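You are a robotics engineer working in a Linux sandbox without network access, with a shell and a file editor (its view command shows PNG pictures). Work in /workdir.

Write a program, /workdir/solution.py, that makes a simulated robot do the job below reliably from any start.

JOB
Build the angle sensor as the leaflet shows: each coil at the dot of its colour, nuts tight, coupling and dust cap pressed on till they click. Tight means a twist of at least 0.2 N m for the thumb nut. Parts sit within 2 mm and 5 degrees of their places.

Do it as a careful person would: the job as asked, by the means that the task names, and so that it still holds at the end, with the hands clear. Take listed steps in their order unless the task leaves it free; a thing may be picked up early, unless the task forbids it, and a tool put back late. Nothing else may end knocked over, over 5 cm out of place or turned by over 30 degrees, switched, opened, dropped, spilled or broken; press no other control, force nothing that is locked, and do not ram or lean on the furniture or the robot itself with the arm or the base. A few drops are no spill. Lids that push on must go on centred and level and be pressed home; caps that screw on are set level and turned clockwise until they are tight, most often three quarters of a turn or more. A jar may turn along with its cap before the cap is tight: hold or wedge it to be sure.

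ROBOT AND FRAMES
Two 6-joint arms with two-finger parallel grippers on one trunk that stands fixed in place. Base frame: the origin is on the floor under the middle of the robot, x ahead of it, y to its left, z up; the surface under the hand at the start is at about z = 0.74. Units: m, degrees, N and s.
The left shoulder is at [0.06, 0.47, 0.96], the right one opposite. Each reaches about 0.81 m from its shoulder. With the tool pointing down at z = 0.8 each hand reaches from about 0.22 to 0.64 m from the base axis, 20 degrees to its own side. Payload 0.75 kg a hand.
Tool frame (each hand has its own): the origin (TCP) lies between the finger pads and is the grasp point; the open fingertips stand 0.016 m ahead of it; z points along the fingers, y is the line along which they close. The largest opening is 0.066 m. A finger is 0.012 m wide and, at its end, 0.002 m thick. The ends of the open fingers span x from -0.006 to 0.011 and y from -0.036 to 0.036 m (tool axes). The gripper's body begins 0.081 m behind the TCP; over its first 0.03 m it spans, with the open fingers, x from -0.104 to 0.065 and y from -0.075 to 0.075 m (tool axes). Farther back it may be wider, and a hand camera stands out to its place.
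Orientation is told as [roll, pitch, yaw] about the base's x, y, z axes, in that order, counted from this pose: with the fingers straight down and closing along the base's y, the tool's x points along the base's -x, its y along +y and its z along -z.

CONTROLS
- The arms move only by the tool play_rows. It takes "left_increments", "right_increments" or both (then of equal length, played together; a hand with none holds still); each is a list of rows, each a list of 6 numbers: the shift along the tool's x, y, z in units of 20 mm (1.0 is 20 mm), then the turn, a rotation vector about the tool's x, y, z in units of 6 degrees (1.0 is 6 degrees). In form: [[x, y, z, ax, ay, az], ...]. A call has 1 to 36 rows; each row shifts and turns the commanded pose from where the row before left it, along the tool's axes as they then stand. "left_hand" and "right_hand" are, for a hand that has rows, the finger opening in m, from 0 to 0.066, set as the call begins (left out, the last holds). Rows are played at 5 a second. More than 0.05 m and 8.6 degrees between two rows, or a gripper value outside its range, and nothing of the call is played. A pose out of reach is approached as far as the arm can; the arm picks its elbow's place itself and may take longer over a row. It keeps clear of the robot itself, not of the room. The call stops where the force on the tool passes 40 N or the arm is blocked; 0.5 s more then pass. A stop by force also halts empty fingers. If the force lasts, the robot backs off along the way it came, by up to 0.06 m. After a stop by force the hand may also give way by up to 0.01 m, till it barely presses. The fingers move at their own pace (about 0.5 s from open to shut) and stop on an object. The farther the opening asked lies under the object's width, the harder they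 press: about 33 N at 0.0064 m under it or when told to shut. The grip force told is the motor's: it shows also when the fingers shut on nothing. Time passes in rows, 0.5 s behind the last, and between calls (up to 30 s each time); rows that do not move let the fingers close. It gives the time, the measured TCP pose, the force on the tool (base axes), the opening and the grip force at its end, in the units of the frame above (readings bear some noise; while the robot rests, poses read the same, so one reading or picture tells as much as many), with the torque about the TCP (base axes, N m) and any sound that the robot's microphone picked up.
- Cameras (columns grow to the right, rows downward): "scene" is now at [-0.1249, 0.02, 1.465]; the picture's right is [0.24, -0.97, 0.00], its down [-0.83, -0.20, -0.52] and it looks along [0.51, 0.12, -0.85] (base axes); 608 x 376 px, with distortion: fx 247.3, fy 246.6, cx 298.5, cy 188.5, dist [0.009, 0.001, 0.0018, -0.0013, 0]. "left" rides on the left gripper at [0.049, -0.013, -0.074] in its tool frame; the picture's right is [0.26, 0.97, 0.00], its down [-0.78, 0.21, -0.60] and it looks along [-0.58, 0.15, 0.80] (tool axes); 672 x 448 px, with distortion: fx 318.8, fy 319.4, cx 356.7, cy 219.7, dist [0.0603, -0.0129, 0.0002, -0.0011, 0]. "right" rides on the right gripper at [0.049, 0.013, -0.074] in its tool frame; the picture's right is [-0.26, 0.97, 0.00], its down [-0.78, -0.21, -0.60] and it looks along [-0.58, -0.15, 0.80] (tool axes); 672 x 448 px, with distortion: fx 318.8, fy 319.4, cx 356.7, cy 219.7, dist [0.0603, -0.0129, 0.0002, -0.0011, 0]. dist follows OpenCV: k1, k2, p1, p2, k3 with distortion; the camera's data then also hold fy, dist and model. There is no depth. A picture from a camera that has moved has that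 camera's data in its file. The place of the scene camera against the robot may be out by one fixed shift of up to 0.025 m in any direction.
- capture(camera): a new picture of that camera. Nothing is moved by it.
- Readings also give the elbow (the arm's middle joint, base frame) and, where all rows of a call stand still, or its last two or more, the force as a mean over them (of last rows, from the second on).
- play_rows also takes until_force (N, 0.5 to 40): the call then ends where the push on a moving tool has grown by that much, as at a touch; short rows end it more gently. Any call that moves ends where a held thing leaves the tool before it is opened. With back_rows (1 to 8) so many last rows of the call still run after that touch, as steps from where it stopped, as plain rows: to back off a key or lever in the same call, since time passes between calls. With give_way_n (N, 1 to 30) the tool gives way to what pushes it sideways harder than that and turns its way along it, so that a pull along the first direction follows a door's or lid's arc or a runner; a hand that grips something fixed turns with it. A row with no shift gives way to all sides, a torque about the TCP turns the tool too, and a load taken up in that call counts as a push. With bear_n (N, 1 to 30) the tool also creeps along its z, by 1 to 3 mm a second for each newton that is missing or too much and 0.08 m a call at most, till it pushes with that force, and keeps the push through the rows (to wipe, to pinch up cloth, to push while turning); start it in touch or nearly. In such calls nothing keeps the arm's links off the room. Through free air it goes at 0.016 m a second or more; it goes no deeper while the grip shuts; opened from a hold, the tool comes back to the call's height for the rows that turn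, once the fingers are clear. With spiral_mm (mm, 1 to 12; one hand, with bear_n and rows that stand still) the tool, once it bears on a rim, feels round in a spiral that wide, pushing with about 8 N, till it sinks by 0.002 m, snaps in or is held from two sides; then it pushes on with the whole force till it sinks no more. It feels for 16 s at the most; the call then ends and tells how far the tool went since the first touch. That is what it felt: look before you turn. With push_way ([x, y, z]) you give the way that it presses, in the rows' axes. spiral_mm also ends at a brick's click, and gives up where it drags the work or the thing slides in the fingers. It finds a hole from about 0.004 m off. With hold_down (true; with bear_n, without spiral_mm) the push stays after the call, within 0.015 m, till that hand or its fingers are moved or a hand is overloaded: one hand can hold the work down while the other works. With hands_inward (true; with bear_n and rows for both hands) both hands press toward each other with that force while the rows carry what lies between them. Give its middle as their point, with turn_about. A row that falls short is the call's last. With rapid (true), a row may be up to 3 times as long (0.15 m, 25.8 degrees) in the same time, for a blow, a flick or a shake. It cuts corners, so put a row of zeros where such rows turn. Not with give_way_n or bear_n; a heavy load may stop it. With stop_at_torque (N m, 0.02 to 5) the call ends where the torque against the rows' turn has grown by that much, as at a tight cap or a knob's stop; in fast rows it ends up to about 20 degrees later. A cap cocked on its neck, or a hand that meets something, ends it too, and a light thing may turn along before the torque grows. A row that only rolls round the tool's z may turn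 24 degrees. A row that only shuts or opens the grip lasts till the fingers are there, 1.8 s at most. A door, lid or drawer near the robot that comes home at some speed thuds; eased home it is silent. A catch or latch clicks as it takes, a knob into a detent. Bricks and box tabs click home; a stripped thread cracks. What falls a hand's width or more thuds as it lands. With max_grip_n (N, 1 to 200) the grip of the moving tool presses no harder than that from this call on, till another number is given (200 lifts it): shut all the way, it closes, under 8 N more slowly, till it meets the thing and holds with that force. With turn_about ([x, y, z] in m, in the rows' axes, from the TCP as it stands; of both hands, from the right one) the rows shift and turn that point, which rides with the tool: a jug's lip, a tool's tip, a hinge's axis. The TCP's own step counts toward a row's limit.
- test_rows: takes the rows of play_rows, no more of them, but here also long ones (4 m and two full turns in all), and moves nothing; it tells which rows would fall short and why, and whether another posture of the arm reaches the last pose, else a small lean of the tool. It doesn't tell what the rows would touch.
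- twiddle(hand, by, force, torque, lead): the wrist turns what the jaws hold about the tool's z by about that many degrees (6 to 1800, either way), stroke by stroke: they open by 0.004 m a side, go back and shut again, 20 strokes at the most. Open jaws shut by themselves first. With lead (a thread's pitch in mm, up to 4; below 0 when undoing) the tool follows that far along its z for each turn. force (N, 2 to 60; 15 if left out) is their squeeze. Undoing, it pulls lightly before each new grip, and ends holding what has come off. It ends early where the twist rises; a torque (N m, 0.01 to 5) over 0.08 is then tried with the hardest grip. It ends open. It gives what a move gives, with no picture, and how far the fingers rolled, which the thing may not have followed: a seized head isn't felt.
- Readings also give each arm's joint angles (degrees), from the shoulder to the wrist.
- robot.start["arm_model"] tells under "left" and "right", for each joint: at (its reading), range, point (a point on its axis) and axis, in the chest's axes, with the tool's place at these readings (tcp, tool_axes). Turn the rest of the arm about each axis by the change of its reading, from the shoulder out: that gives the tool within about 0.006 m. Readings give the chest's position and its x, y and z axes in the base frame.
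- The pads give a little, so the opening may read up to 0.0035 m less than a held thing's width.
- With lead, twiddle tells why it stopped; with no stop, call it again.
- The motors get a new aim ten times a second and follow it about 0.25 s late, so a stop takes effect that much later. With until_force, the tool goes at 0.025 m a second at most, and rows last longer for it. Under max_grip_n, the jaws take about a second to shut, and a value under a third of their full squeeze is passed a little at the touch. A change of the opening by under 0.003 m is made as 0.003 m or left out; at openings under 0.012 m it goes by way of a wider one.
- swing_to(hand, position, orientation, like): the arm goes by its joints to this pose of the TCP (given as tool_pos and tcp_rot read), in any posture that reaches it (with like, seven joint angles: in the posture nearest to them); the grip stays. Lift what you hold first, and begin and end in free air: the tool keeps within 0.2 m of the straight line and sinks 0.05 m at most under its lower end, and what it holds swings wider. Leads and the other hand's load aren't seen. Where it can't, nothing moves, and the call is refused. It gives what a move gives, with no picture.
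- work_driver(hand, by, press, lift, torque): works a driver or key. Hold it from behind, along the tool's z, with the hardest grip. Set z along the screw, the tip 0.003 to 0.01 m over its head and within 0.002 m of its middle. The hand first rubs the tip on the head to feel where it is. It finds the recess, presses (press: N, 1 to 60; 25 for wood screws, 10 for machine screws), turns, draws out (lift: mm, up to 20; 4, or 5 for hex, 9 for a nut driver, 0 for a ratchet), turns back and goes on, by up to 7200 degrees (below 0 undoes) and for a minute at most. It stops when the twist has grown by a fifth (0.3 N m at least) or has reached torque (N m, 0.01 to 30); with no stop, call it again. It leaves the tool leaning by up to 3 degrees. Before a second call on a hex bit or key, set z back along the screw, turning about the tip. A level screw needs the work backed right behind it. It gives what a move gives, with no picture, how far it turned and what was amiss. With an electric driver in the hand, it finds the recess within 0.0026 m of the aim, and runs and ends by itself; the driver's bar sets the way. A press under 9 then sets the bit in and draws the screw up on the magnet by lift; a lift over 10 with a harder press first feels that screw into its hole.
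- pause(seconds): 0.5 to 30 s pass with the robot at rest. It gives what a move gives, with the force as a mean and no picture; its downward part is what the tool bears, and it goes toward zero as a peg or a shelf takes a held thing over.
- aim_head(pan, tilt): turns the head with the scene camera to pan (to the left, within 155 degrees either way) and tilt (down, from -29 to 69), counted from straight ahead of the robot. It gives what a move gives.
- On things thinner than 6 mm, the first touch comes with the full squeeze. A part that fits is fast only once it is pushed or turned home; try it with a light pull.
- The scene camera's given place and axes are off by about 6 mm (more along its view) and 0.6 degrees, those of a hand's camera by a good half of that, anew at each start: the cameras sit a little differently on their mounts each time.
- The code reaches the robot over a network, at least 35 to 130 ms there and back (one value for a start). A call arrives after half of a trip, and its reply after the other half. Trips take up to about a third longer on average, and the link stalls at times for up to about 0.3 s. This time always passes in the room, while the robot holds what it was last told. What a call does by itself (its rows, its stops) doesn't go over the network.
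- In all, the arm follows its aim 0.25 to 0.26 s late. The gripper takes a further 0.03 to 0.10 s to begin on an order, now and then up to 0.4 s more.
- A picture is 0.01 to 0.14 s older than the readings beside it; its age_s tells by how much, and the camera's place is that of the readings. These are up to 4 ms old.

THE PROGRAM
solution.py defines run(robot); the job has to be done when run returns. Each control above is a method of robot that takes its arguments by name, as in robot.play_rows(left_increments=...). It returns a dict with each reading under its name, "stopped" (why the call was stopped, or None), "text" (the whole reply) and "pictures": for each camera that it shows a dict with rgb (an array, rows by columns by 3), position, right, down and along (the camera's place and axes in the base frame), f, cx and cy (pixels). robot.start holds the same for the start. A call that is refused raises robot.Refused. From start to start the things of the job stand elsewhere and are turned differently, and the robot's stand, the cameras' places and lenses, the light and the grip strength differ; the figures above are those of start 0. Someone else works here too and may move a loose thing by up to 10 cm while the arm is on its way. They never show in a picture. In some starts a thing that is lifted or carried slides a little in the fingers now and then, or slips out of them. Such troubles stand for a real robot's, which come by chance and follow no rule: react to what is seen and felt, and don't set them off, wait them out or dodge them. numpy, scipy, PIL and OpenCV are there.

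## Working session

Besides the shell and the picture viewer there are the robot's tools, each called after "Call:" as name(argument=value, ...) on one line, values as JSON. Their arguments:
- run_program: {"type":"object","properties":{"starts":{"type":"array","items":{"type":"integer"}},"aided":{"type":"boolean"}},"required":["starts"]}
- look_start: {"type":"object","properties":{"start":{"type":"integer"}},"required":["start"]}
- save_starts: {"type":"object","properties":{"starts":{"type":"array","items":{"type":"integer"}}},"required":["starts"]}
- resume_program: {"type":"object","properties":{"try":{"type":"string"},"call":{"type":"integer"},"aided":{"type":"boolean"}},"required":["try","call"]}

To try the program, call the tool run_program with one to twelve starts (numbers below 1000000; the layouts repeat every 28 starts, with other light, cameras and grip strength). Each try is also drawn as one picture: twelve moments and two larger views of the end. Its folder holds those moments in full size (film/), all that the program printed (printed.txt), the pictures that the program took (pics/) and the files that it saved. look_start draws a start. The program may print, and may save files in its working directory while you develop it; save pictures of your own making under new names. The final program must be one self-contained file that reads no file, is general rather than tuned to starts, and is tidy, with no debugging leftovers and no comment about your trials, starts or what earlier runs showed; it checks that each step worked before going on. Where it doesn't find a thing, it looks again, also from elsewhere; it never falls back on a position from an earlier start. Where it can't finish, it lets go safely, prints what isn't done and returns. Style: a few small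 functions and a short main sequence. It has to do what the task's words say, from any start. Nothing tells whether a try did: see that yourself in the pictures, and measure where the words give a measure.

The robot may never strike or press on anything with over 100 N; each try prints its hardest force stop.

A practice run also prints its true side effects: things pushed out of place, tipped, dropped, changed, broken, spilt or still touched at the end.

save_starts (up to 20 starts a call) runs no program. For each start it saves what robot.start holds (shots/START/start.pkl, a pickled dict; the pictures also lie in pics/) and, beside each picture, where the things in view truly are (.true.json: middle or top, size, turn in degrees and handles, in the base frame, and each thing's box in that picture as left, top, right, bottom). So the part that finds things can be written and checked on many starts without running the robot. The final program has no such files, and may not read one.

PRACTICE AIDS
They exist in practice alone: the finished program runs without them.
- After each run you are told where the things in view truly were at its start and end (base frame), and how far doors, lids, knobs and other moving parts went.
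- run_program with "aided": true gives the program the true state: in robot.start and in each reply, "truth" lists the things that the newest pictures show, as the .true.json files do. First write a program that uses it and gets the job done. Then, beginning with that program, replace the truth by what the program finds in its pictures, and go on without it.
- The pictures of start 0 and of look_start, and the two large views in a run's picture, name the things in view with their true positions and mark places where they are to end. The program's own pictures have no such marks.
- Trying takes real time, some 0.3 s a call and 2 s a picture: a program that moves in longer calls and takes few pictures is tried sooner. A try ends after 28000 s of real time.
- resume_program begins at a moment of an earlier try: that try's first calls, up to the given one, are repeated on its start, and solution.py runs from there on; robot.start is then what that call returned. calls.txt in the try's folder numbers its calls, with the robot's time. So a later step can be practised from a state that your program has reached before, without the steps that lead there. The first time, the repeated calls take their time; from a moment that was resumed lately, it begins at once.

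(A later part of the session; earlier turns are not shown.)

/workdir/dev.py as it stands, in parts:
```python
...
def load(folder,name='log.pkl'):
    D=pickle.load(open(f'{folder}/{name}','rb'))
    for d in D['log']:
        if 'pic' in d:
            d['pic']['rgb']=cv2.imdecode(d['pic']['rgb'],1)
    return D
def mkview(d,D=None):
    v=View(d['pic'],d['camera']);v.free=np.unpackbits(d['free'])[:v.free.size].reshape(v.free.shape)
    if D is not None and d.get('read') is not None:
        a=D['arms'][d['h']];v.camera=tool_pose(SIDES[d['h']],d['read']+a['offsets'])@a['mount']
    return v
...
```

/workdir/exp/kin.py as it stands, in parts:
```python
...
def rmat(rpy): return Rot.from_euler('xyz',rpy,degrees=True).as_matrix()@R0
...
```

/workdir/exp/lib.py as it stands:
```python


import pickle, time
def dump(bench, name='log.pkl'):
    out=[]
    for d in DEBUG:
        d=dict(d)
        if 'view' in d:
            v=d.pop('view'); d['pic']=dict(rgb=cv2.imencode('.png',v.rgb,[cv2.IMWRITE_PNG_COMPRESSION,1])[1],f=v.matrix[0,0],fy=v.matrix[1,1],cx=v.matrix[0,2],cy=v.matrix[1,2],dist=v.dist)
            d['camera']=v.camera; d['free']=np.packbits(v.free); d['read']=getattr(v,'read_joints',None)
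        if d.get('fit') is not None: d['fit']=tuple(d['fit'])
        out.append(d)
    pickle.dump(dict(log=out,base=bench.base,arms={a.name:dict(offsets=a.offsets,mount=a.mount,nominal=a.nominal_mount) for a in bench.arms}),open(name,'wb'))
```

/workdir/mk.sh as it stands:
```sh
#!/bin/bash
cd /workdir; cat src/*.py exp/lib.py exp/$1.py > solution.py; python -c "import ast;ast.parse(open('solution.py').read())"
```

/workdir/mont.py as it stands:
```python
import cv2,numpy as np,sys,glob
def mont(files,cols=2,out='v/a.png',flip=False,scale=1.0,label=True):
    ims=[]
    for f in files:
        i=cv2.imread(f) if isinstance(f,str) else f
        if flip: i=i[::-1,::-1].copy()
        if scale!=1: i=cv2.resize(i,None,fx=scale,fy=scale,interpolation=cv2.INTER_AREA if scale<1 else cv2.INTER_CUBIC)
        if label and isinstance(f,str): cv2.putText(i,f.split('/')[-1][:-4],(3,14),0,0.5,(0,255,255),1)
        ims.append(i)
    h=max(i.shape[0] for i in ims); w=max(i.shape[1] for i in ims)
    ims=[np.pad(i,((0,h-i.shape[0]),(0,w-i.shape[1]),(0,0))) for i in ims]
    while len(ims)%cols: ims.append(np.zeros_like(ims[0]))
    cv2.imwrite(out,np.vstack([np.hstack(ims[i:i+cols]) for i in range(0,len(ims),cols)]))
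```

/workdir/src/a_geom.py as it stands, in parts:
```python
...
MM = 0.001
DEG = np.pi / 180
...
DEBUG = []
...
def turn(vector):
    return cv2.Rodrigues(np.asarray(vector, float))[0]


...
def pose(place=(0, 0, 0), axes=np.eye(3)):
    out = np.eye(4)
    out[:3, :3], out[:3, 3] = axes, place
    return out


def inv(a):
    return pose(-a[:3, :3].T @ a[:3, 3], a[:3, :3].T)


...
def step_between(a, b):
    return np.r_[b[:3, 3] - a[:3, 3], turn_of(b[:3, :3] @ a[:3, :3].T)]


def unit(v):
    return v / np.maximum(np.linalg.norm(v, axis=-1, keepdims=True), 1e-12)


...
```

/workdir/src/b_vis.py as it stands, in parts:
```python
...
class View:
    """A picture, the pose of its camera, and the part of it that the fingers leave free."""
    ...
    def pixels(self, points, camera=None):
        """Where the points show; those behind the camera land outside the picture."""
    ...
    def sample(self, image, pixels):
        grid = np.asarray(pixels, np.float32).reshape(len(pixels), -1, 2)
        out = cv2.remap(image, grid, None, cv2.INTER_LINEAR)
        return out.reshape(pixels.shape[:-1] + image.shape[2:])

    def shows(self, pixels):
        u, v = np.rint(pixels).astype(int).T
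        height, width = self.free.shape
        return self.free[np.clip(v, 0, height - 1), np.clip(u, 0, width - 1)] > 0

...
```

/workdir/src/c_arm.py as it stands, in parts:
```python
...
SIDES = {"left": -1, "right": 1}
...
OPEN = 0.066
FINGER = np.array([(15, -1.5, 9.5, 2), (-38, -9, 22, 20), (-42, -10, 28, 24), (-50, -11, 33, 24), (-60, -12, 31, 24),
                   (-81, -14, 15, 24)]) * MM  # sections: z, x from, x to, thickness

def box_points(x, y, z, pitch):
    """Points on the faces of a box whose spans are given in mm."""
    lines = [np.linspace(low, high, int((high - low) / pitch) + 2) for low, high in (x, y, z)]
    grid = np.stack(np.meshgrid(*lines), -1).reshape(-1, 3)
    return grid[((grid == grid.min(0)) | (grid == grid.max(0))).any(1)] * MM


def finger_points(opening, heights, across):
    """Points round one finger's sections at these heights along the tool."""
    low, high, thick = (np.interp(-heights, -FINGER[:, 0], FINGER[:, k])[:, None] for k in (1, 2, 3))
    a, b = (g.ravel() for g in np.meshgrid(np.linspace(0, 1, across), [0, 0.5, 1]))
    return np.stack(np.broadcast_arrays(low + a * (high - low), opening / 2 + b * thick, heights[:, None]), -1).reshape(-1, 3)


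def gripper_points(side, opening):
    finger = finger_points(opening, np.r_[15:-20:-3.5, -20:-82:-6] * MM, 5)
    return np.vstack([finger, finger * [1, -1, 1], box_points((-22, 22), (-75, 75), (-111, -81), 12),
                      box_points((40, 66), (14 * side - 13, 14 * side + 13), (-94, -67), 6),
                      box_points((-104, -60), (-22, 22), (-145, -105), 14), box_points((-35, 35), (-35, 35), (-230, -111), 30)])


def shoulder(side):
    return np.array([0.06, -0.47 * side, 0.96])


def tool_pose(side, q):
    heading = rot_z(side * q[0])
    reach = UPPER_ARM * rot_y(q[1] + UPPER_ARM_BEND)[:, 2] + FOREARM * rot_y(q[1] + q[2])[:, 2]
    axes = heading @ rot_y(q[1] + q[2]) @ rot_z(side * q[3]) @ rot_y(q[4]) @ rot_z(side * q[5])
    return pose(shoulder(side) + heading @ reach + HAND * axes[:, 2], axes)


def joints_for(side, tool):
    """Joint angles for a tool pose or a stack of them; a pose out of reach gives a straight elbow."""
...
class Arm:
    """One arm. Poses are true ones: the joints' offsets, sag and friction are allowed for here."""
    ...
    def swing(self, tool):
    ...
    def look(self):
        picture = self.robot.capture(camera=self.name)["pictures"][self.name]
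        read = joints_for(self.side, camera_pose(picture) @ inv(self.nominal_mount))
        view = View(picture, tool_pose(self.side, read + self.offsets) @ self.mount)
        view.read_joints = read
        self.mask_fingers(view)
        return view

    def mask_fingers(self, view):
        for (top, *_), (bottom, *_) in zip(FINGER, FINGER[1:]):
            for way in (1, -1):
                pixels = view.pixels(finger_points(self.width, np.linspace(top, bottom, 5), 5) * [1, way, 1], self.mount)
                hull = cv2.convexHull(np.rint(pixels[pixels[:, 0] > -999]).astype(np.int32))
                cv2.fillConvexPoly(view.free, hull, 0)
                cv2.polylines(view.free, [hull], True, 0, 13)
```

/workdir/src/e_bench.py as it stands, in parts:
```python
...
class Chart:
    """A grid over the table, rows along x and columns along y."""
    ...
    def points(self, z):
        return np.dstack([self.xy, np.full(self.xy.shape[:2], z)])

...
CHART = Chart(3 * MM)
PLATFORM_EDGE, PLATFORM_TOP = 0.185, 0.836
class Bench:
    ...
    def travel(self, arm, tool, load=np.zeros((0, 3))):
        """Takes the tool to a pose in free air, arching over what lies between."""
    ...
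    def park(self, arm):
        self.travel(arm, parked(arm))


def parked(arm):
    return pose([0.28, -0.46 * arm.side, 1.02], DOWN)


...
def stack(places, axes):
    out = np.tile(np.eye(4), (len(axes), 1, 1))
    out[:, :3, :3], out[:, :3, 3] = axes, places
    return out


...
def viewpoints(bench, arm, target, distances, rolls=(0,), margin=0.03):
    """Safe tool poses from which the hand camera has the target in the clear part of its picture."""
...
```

```bash
cd /workdir && cat > t17.py <<'E'
from dev import *
ims=[]
for n in(0,3,6,15,21,22):
    D=load(f'runs/010_start{n}')
    for h,a in D['arms'].items(): print(n,h,a['offsets']/DEG,step_between(a['nominal'],a['mount'])*np.r_[[1000]*3,[57.3]*3])
    for d in D['log']:
        if d['tag']=='finger' and abs(d['w']-.026)<.002:
            v=mkview(d);v.camera=D['arms'][d['h']]['mount'];im=(255*(v.rgb[...,::-1]/255.)**.6).astype(np.uint8);s=2;im=cv2.resize(im,None,fx=s,fy=s)
            for way in(1,-1):
                for z,x0,x1,t in FINGER:
                    for x,y in((x0,0),(x1,0),(x1,t)):
                        p=v.pixels(np.array([x,way*(d['w']/2+y),z]));cv2.circle(im,tuple(np.rint((p+.5)*s-.5).astype(int)),2,(255,0,255),-1)
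            c,_=cv2.findContours(cv2.resize(v.free,None,fx=s,fy=s),cv2.RETR_LIST,cv2.CHAIN_APPROX_NONE);cv2.drawContours(im,c,-1,(0,0,255),1)
            ims.append(im[200:560,400:1000])
mont(ims,3,scale=0.9)
E
python t17.py
```

```text
0 left [ 0.15  0.09 -0.03 -0.15 -0.04  1.08] [-1.11 -0.92 -0.53 -0.15  0.35  0.01]
0 right [-1.2  -0.34  0.47  2.7   0.53  4.54] [ 0.08 -0.38  1.02 -0.18  0.29  0.06]
3 left [ 0.94  0.07  0.04 -1.36 -0.79  5.39] [-0.06  3.06 -0.8  -0.24  0.04 -0.11]
3 right [ 0.37  0.04  0.14 -1.69  0.58 -0.47] [-1.22 -0.23  2.9  -0.38  0.05 -0.01]
6 left [-0.43  0.08 -0.09 -0.24  1.81 -2.49] [ 2.69  0.2  -7.15  0.07  0.07  0.01]
6 right [ 0.21 -0.16  0.13  1.03 -0.9  -2.71] [ 4.26  1.7  -4.61  0.07  0.17 -0.05]
15 left [-0.44 -0.14  0.24  0.5   2.26  0.36] [ 0.83 -3.51 -2.95  0.01  0.31  0.05]
15 right [ 0.12 -0.15 -0.01  0.74  1.09 -0.2 ] [ 2.43  1.11 -2.56 -0.3  -0.09 -0.01]
21 left [-2.13 -0.2   0.18  3.13  0.66  0.82] [ 2.54 -3.03  1.44 -0.63  0.22  0.03]
21 right [-0.34  0.24 -0.69  2.9  -2.3  -0.51] [ 4.49  1.03 -0.18  0.31 -0.09 -0.01]
22 left [ 0.26  0.09 -0.03  0.2  -1.61  0.22] [-4.65 -3.17 -0.32  0.18 -0.26  0.07]
22 right [ 0.85  0.14 -0.03 -2.66 -1.1  -0.77] [-1.16  2.27 -2.21  0.01 -0.13 -0.06]
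```

View /workdir/v/a.png

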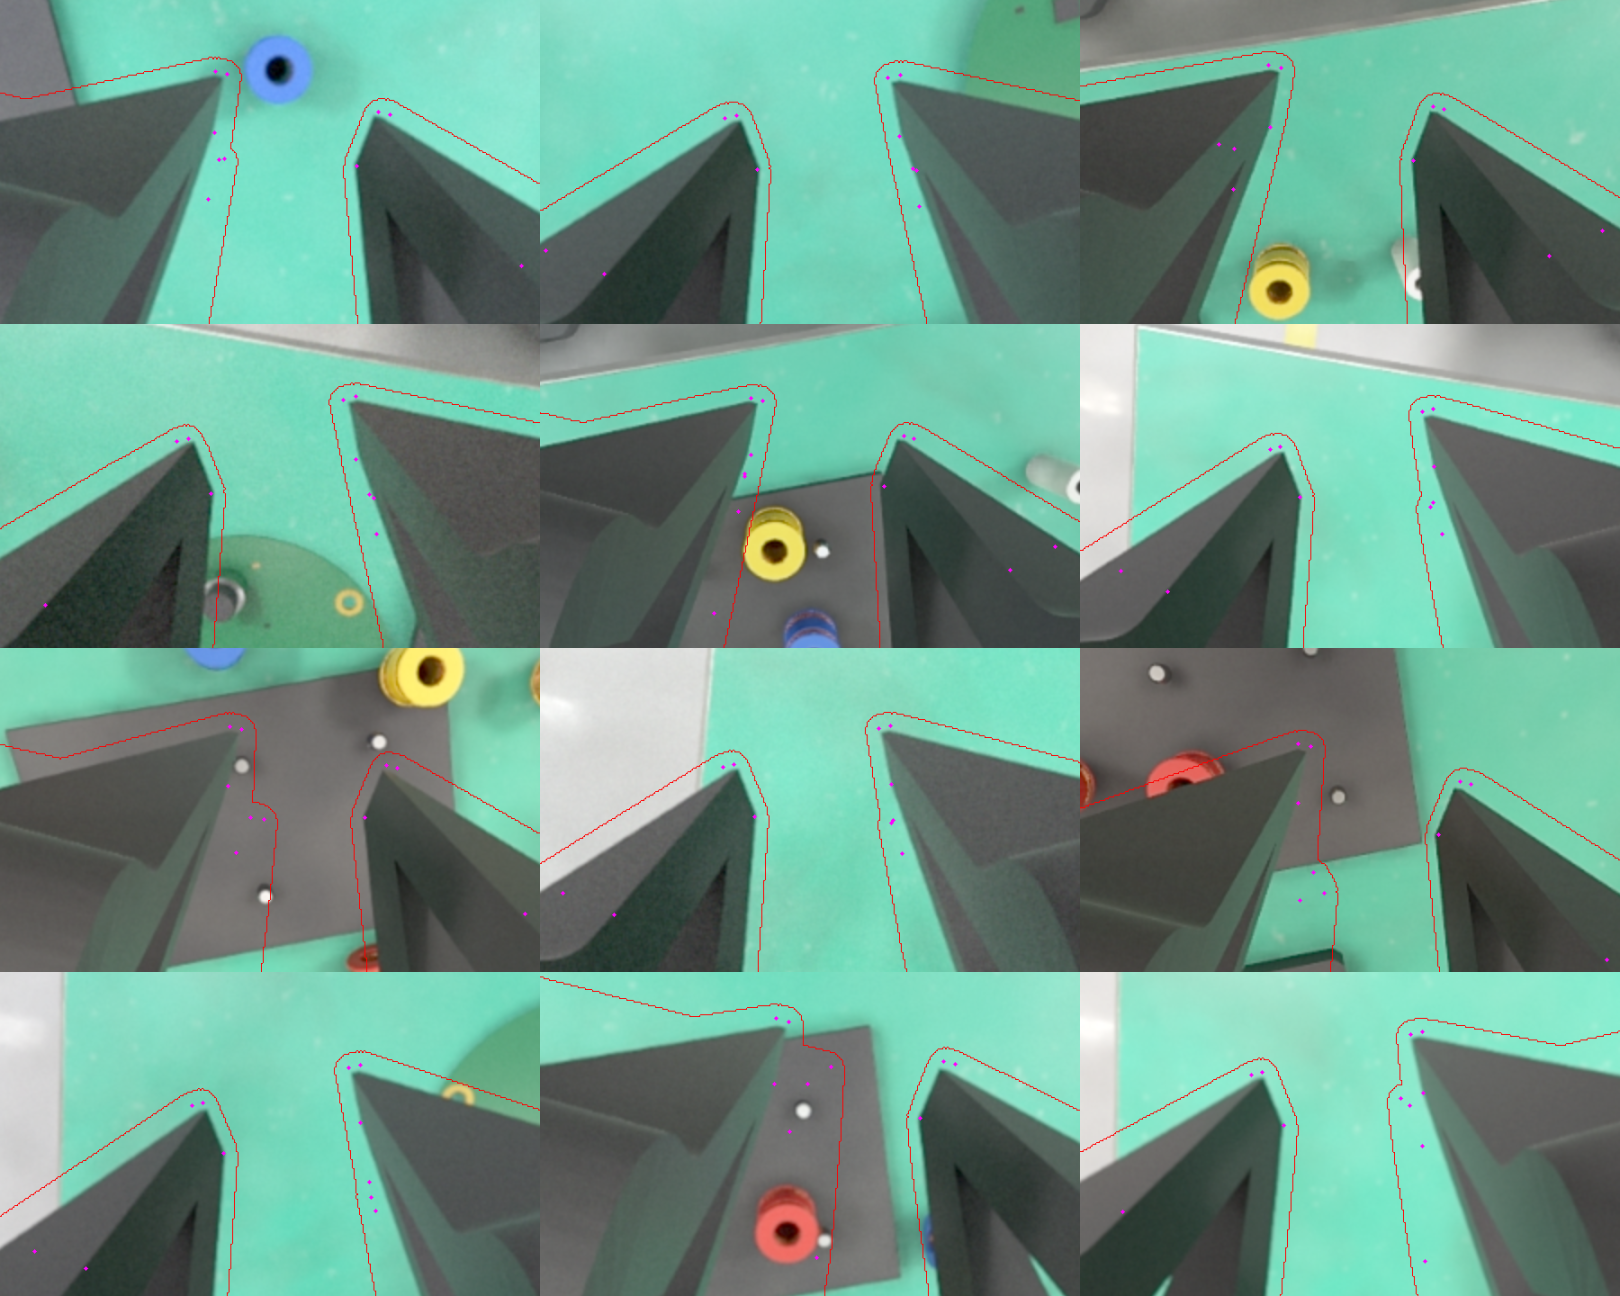

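```bash
cd /workdir && cat > t18.py <<'E'
from dev import *
sys.path.insert(0,'exp');from kin import rmat
xs,ys,zs=np.arange(-20,40,.5),np.arange(-3,36,.5),np.array([15,14,12,8,0,-10,-20,-30,-36,-42,-48,-54,-60,-70,-80.])
P=np.stack(np.meshgrid(xs,ys,zs,indexing='ij'),-1).reshape(-1,3)*MM
votes=np.zeros(len(P));v2=np.zeros(len(P))
def bg(v,thr): 
    return (v.smooth.max(2)>thr).astype(np.float32)
for n in(0,3,6,15,21,22):
    D=load(f'runs/010_start{n}')
    for d in D['log']:
        if d['tag']=='finger':
            v=mkview(d);v.camera=D['arms'][d['h']]['mount'];m=((v.smooth[...,1]-v.smooth[...,0]>45)|(v.smooth.max(2)>140)).astype(np.float32)
            for way in(1,-1): votes+=v.sample(m,v.pixels((P+[0,d['w']/2,0])*[1,way,1]).reshape(len(xs),-1,2)).ravel()
A=load('runs/010_start0')['arms'];ims=[]
for l in pickle.load(open('runs/007_start0/log.pkl','rb')):
    if l['tag']=='grip':
        T={h:tool_pose(SIDES[h],joints_for(SIDES[h],pose(l['r'][h+'_tool_pos'],rmat(l['r'][h+'_tcp_rot'])))+A[h]['offsets']) for h in SIDES}
        v=View(l['pic'],inv(T['left'])@T['right']@A['right']['mount']);m=bg(v,100);w=l['r']['left_width']
        for way in(1,-1): v2+=v.sample(m,v.pixels((P+[0,w/2,0])*[1,way,1]).reshape(len(xs),-1,2)).ravel()
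        im=cv2.resize((255*(v.rgb[...,::-1]/255.)**.6).astype(np.uint8),None,fx=2,fy=2)
        px=v.pixels(gripper_points(-1,w))
        for p in px: cv2.circle(im,tuple(np.rint(p*2+.5).astype(int)),1,(255,0,255),-1)
        ims.append(cv2.getRectSubPix(im,(400,520),tuple(map(float,px.mean(0)*2)))[::-1,::-1])
inside=((votes<2)&(v2<1.5)).reshape(len(xs),len(ys),-1)
for k,z in enumerate(zs):
    i,j=np.nonzero(inside[...,k])
    if len(i): print(z,'x',xs[i.min()],xs[i.max()],'y',ys[j.min()],ys[j.max()],' y-range at x:',[(int(x),float(ys[j[xs[i]==x].min()]),float(ys[j[xs[i]==x].max()])) for x in(-8,-4,0,4,8,12,16,20,24,28) if (xs[i]==x).any()])
mont(ims,4)
E
python t18.py
```

```text
14.0 x 0.5 5.0 y 1.5 1.5  y-range at x: [(4, 1.5, 1.5)]
12.0 x -1.5 8.5 y 1.5 3.0  y-range at x: [(0, 1.5, 2.5), (4, 1.5, 2.5), (8, 1.5, 2.0)]
8.0 x -3.0 9.5 y 1.5 4.5  y-range at x: [(0, 2.0, 4.5), (4, 1.5, 4.0), (8, 1.5, 4.0)]
0.0 x -6.5 11.5 y 2.0 8.5  y-range at x: [(-4, 2.5, 8.5), (0, 2.5, 8.0), (4, 2.5, 8.0), (8, 2.0, 7.5)]
-10.0 x -11.0 14.0 y 3.0 13.5  y-range at x: [(-8, 3.5, 13.5), (-4, 3.5, 13.0), (0, 3.0, 13.0), (4, 3.0, 11.0), (8, 3.0, 12.5), (12, 3.0, 12.5)]
-20.0 x -16.0 17.0 y 3.5 22.5  y-range at x: [(-8, 4.0, 17.0), (-4, 4.5, 12.0), (8, 4.0, 17.0), (12, 4.0, 17.5), (16, 4.5, 12.5)]
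-30.0 x -20.0 20.0 y 5.0 24.0  y-range at x: [(-8, 6.0, 17.5), (8, 6.0, 16.5), (12, 5.0, 21.5), (16, 5.0, 21.0), (20, 6.5, 8.5)]
-36.0 x -20.0 22.0 y 5.0 29.0  y-range at x: [(8, 8.0, 16.5), (12, 5.5, 24.5), (16, 5.5, 25.5), (20, 6.5, 16.5)]
-42.0 x -20.0 23.5 y 5.5 33.5  y-range at x: [(8, 9.5, 14.5), (12, 6.0, 25.0), (16, 5.5, 31.5), (20, 6.0, 26.5)]
-48.0 x -20.0 27.5 y 6.0 29.0  y-range at x: [(16, 6.5, 22.5), (20, 7.0, 26.0), (24, 6.0, 26.5)]
-54.0 x -20.0 28.5 y 7.0 29.0  y-range at x: [(20, 8.0, 26.0), (24, 7.5, 25.0), (28, 10.0, 17.0)]
-60.0 x -20.0 20.5 y 4.0 35.5  y-range at x: [(-8, 4.5, 32.5), (-4, 5.0, 35.0), (0, 7.5, 35.5), (4, 7.5, 35.5), (8, 7.5, 35.5), (12, 7.5, 35.5), (16, 8.0, 27.5), (20, 9.0, 14.5)]
-70.0 x -20.0 22.5 y 1.5 30.5  y-range at x: [(-8, 5.5, 30.5), (-4, 4.0, 30.0), (0, 3.0, 29.0), (4, 1.5, 28.5), (8, 2.5, 28.0), (12, 4.5, 27.5), (16, 6.0, 26.5), (20, 8.0, 21.5)]
-80.0 x -20.0 39.5 y -3.0 35.5  y-range at x: [(-8, -3.0, 35.5), (-4, -3.0, 35.5), (0, -3.0, 35.5), (4, -3.0, 35.5), (8, -3.0, 35.5), (12, -3.0, 35.5), (16, -3.0, 35.5), (20, -3.0, 33.0), (24, -3.0, 23.5), (28, -3.0, 6.5)]
```

View /workdir/v/a.png

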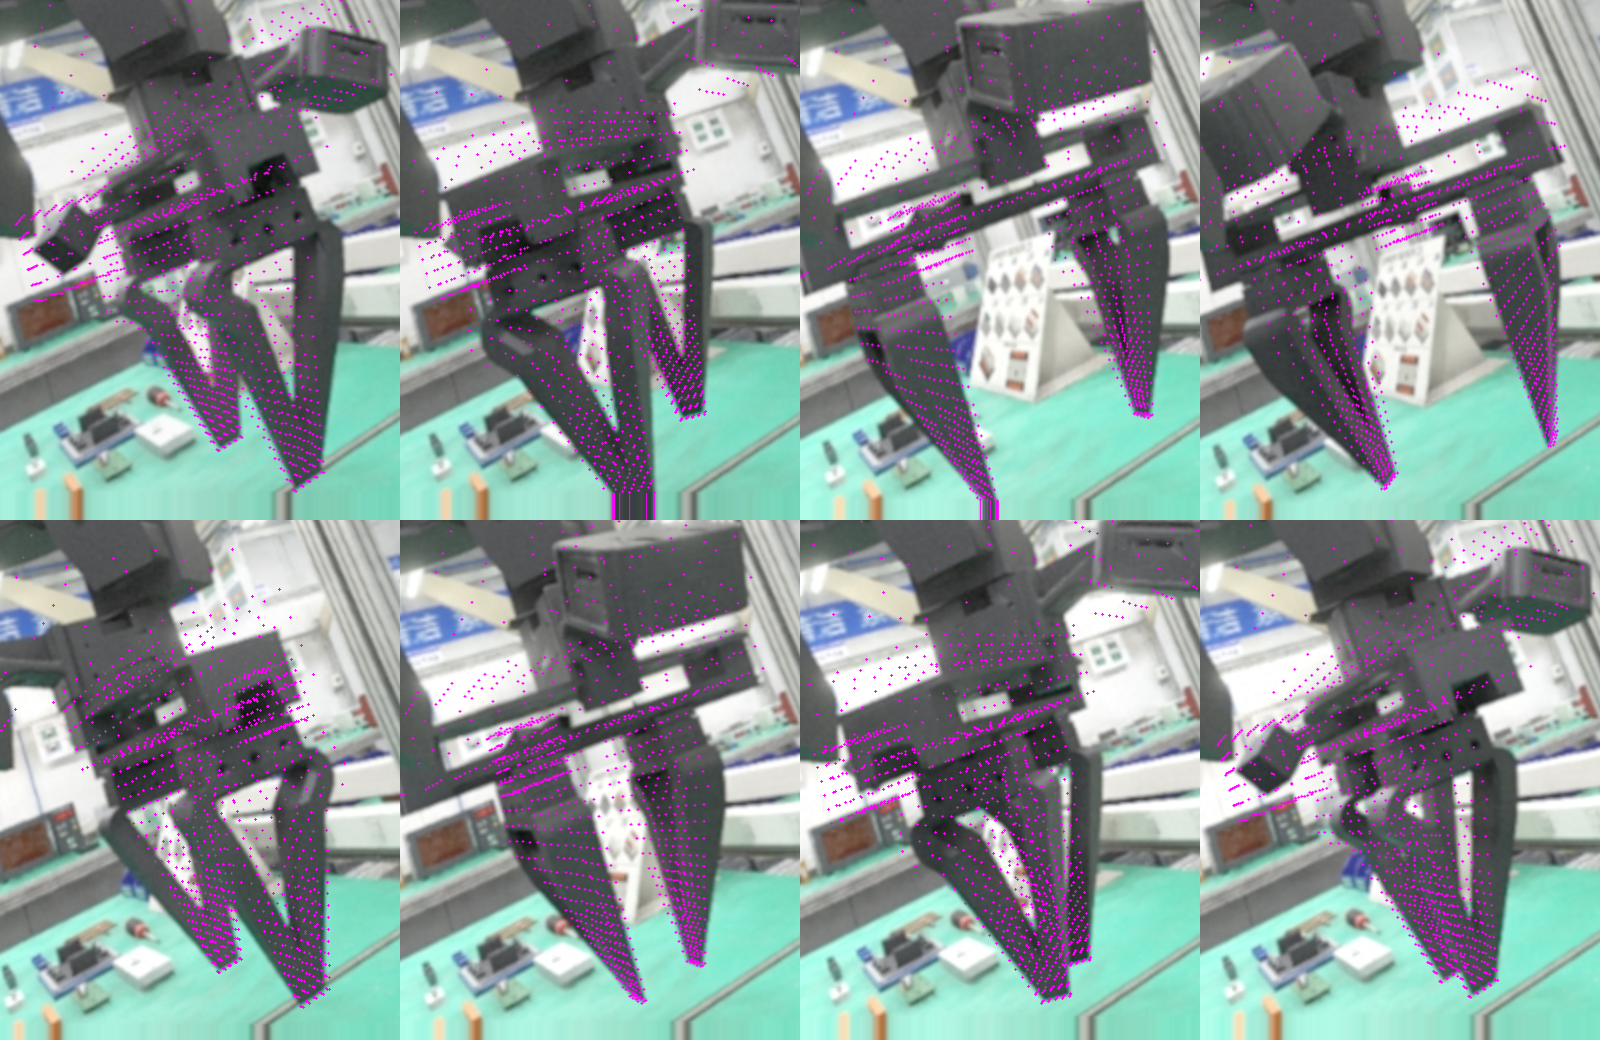

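```bash
cd /workdir && python - <<'E'
s=open('src/c_arm.py').read()
a=s.index('FINGER = np.array');b=s.index('def box_points')
s=s[:a]+'''FINGER = np.array([(14.6, -1.4, 9.2, 0.2, 2.3), (-42, -26, 24.3, 5, 27), (-47, -28, 28, 5.4, 29), (-54, -29, 29.8, 6, 30),
                   (-61, -29, 26, 6, 30), (-81, -24, 22, 4, 30)]) * MM  # sections: z, span in x, span in y


'''+s[b:]
s=s.replace('''    low, high, thick = (np.interp(-heights, -FINGER[:, 0], FINGER[:, k])[:, None] for k in (1, 2, 3))
''','''    x0, x1, y0, y1 = (np.interp(-heights, -FINGER[:, 0], column)[:, None] for column in FINGER.T[1:])
''')
s=s.replace('''    return np.stack(np.broadcast_arrays(low + a * (high - low), opening / 2 + b * thick, heights[:, None]), -1).reshape(-1, 3)
''','''    points = np.broadcast_arrays(x0 + a * (x1 - x0), opening / 2 + y0 + b * (y1 - y0), heights[:, None])
    return np.stack(points, -1).reshape(-1, 3)
''')
a=s.index('    finger = finger_points(opening, np.r_');b=s.index('def shoulder')
s=s[:a]+'''    finger = finger_points(opening, np.r_[14.6:-20:-3.5, -20:-82:-6] * MM, 6)
    camera = box_points((-7.5, 7.5), (-7.5, 7.5), (-15, 0), 5) @ turn(np.array([-0.15 * side, -0.62, 0])).T
    return np.vstack([finger, finger * [1, -1, 1], camera + np.array([49, 13 * side, -74]) * MM,
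                      box_points((-30, 30), (-75, 75), (-106, -81), 12), box_points((30, 60), (-20, 20), (-104, -90), 10),
                      box_points((-104, -66), (-48, 48), (-145, -105), 19), box_points((-36, 36), (-36, 36), (-230, -106), 30)])


'''+s[b:]
s=s.replace("cv2.polylines(view.free, [hull], True, 0, 13)","cv2.polylines(view.free, [hull], True, 0, 7 if top == FINGER[0, 0] else 15)")
open('src/c_arm.py','w').write(s)
E
cat >> dev.py <<'E'
def remask(v,d,D):
    a=Arm.__new__(Arm);a.width=d['w'];a.mount=D['arms'][d['h']]['mount'];v.free[:]=0;v.free[3:-3,3:-3]=1;a.mask_fingers(v);return v
def surveys(n,run='010'):
    D=load(f'runs/{run}_start{n}');return D,[remask(mkview(d,D),d,D) for d in D['log'] if d['tag']=='survey']
E
python - <<'E'
from dev import *
D,V=surveys(21);print(len(V))
ims=[]
for v in V:
    im=v.rgb[...,::-1].copy();c,_=cv2.findContours(v.free,cv2.RETR_LIST,cv2.CHAIN_APPROX_NONE);cv2.drawContours(im,c,-1,(0,0,255),1);ims.append(im)
mont([ims[i] for i in(1,2,3,5,6,7,10,12,14)],3,flip=True,scale=0.85)
E
```

```text
19
```

View /workdir/v/a.png

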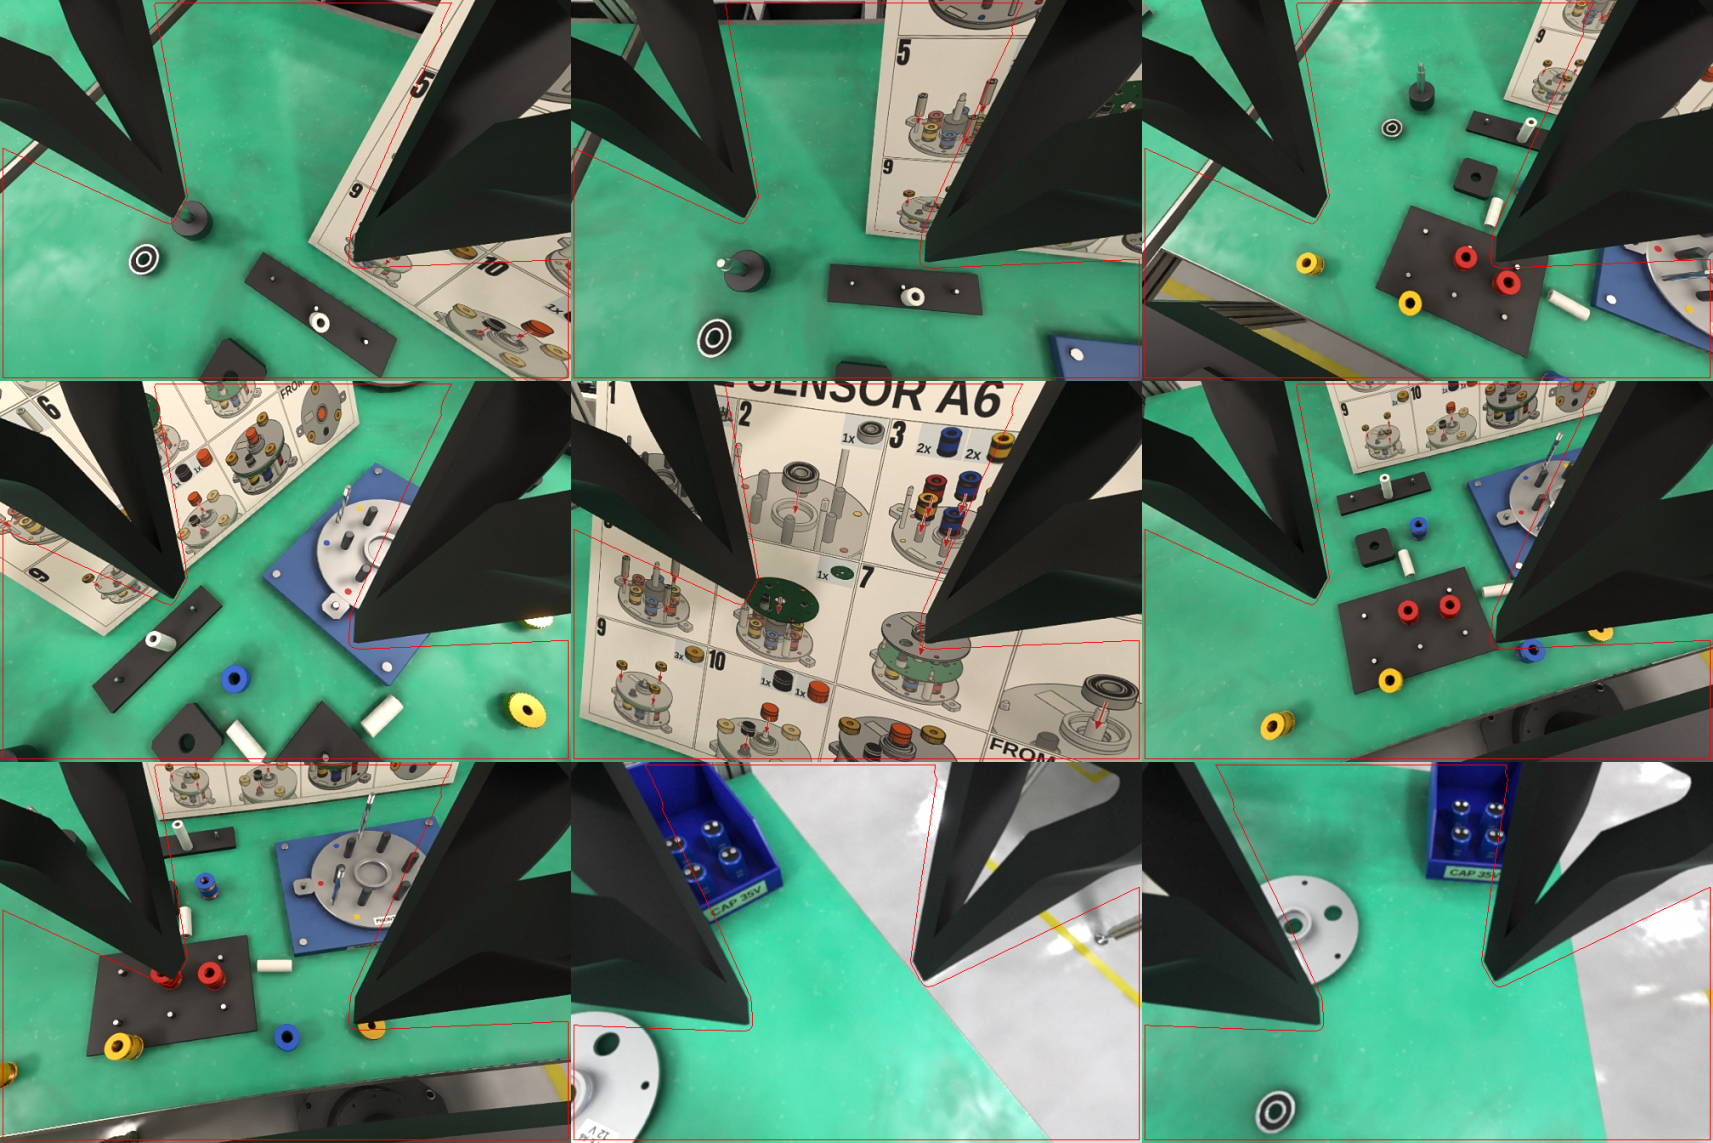

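```bash
cd /workdir && cat > t19.py <<'E'
from dev import *
C=Chart(1.6*MM,(0.15,0.85),(-0.62,0.66));P=C.points(0.742);ims=[]
for n in(0,3,6,15,21,22):
    D,V=surveys(n);best=np.zeros(P.shape[:2]);out=np.zeros(P.shape,np.uint8)
    for v in V:
        px=v.pixels(P);r=P-v.camera[:3,3];q=(-unit(r)[...,2])**2*v.shows(px.reshape(-1,2)).reshape(best.shape)
        m=q>best;out[m]=v.sample(v.rgb,px)[m];best[m]=q[m]
    ims.append(out[::-1,::-1,::-1].copy())
    for x in np.arange(.2,.85,.1):
        for y in np.arange(-.6,.65,.1): cv2.circle(ims[-1],(int((.66-y)/C.pitch),int((.85-x)/C.pitch)),1,(255,0,255),-1)
mont(ims,2)
E
python t19.py
```

```text
(no output)
```

View /workdir/v/a.png

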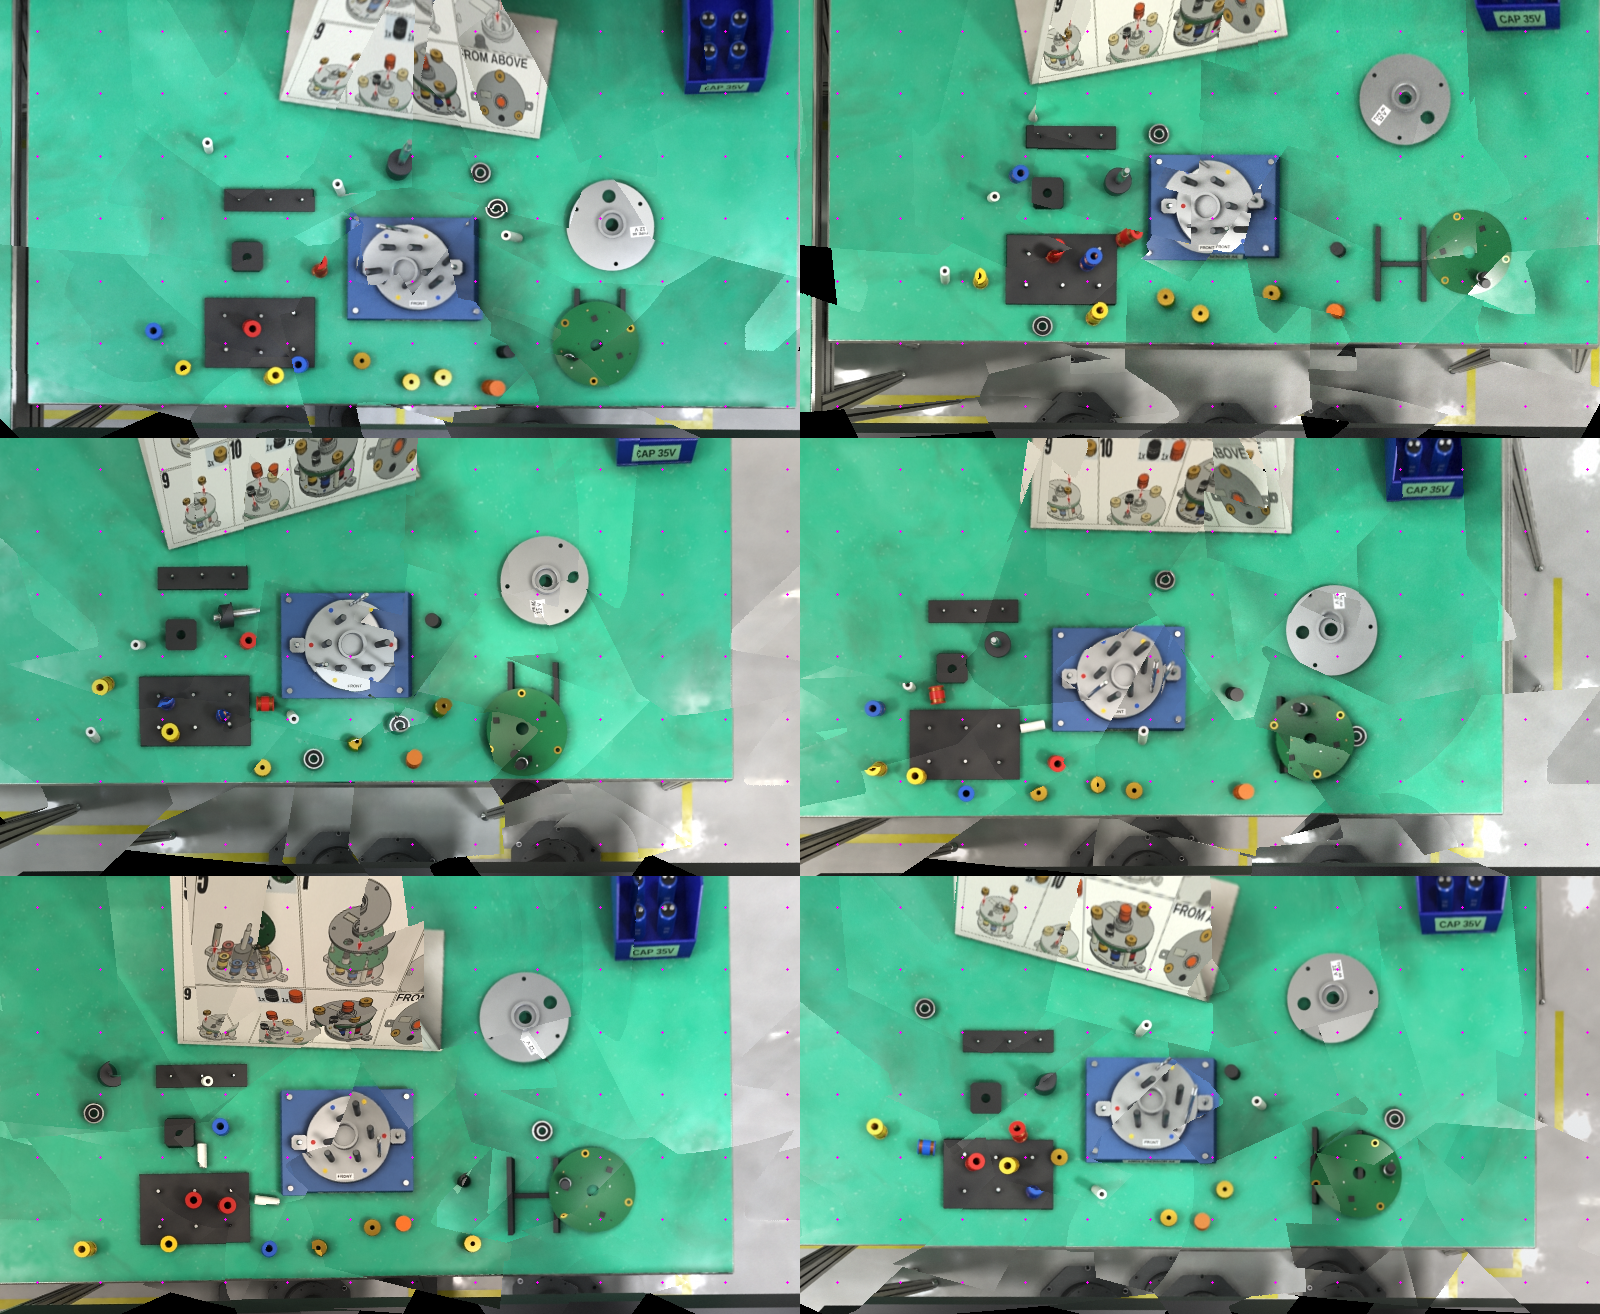

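```bash
cd /workdir && cat >> exp/lib.py <<'E'
def preload(bench,n,run='010'):
    D=pickle.load(open(f'/workdir/runs/{run}_start{n}/log.pkl','rb'));bench.base=D['base']
    for a in bench.arms:
        a.offsets,a.mount=D['arms'][a.name]['offsets'],D['arms'][a.name]['mount'];a.goal=a.joints
def snap(arm,tag,**k):
    v=arm.look();DEBUG.append(dict(tag=tag,h=arm.name,view=v,w=arm.width,**k));return v
E
cat > exp/e6.py <<'E'
def run(robot):
    bench=Bench(robot);preload(bench,0)
    bench.relief[:]=0.765;bench.relief[CHART.xy[...,0]<PLATFORM_EDGE]=PLATFORM_TOP;bench.relief[CHART.xy[...,0]>.63]=1.0
    L,R=bench.arms
    P=[('coil',L,[.317,.411,.753]),('coil',L,[.418,.148,.753]),('spacer',L,[.544,.114,.759]),('shaft',L,[.578,.025,.779]),('nut',L,[.273,.082,.747]),
       ('bearing',R,[.517,-.137,.745]),('spacer',R,[.472,-.169,.759]),('plate',R,[.491,-.318,.751]),('board',R,[.302,-.296,.755]),('cap',R,[.287,-.148,.748]),('coupling',R,[.231,-.13,.75])]
    try:
        for a in bench.arms: a.swing(parked(a))
        last=L
        for name,arm,p in P:
            if arm is not last: bench.park(last);last=arm
            d=(.17,.2) if name in('plate','board') else (.15,.18) if name=='shaft' else (.12,.14,.16)
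            T=viewpoints(bench,arm,np.array(p),d,(-60,0,60),0.025 if name not in('spacer','shaft') else 0.045)
            e=(T@arm.mount)[:,:3,3]-p;q=1/np.linalg.norm(e,axis=1);u=unit(e)
            ch=[np.argmax(q*u[:,2]**4),np.argmax(q*(1-u[:,2]))]
            while len(ch)<4: ch.append(np.argmax(q*np.linalg.norm(u[:,None]-u[ch],axis=-1).min(1)))
            for i in ch: bench.travel(arm,T[i]);snap(arm,name,p=p)
    finally: dump(bench)
E
./mk.sh e6
```

```text
(no output)
```

Call:
run_program(starts=[0])

```text
start 0: the program ran to its end; ended at 215 s after 93 calls; force stops 0; side effects: none; picture: runs/011_start0/film.png
truly, at the start (base frame, m): coil middle [0.328, 0.26, 0.759], turned 67.0 degrees; coil middle [0.262, 0.366, 0.753], turned -124.0 degrees; coil middle [0.266, 0.177, 0.759], turned -90.0 degrees; coil middle [0.418, 0.148, 0.753], turned 80.0 degrees; coil middle [0.247, 0.225, 0.753], turned 107.0 degrees; coil middle [0.317, 0.411, 0.753], turned -1.0 degrees; ball bearing middle [0.517, -0.137, 0.745], turned -89.0 degrees; ball bearing middle [0.573, -0.11, 0.745], turned 113.0 degrees; magnet shaft middle [0.578, 0.025, 0.779], turned -77.0 degrees; spacer middle [0.544, 0.114, 0.759], turned -112.0 degrees; spacer middle [0.472, -0.169, 0.759], turned 136.0 degrees; spacer middle [0.612, 0.326, 0.759], turned 155.0 degrees; round circuit board middle [0.302, -0.296, 0.763], turned -155.0 degrees; end plate middle [0.491, -0.318, 0.751], turned 96.0 degrees; thumb nut middle [0.273, 0.082, 0.747], turned -62.0 degrees; thumb nut middle [0.241, 0.006, 0.747], turned -85.0 degrees
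truly, at the end (base frame, m): coil middle [0.328, 0.26, 0.759], turned 67.0 degrees; coil middle [0.262, 0.366, 0.753], turned -124.0 degrees; coil middle [0.266, 0.177, 0.759], turned -90.0 degrees; coil middle [0.418, 0.148, 0.753], turned 80.0 degrees; coil middle [0.247, 0.225, 0.753], turned 107.0 degrees; coil middle [0.317, 0.411, 0.753], turned -1.0 degrees; ball bearing middle [0.573, -0.11, 0.745], turned 113.0 degrees; magnet shaft middle [0.578, 0.025, 0.779], turned -77.0 degrees; spacer middle [0.544, 0.114, 0.759], turned -112.0 degrees; spacer middle [0.612, 0.326, 0.759], turned 155.0 degrees; round circuit board middle [0.302, -0.296, 0.763], turned -155.0 degrees; end plate middle [0.491, -0.318, 0.751], turned 96.0 degrees; thumb nut middle [0.273, 0.082, 0.747], turned -62.0 degrees; thumb nut middle [0.241, 0.006, 0.747], turned -85.0 degrees; thumb nut middle [0.248, -0.043, 0.747], turned -32.0 degrees; shaft coupling middle [0.289, -0.045, 0.748], turned 2.0 degrees
```

```bash
cd /workdir && cat >> dev.py <<'E'
def crop_up(v,p,size_mm,out=260,im=None,s=1):
    """crop round point p, turned so that world up is up"""
    c=v.pixels(np.array(p));u=v.pixels(np.array(p)+[0,0,.01])-c;k=out/(size_mm*MM*319/np.linalg.norm(v.camera[:3,3]-p))
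    M=cv2.getRotationMatrix2D(tuple(map(float,(c+.5)*s-.5)),np.degrees(np.arctan2(u[0],-u[1])),k/s);M[:,2]+=out/2-((c+.5)*s-.5)
    return cv2.warpAffine((255*(v.rgb[...,::-1]/255.)**.75).astype(np.uint8) if im is None else im,M,(out,out),flags=cv2.INTER_CUBIC)
E
python - <<'E'
from dev import *
D=load(sorted(glob.glob('runs/*'))[-1]);ims=[]
for d in D['log']:
    if d['tag'] not in('plate','board'): ims.append(crop_up(mkview(d),d['p'],110 if d['tag']=='shaft' else 56,210))
mont(ims,8)
E
```

```text
(no output)
```

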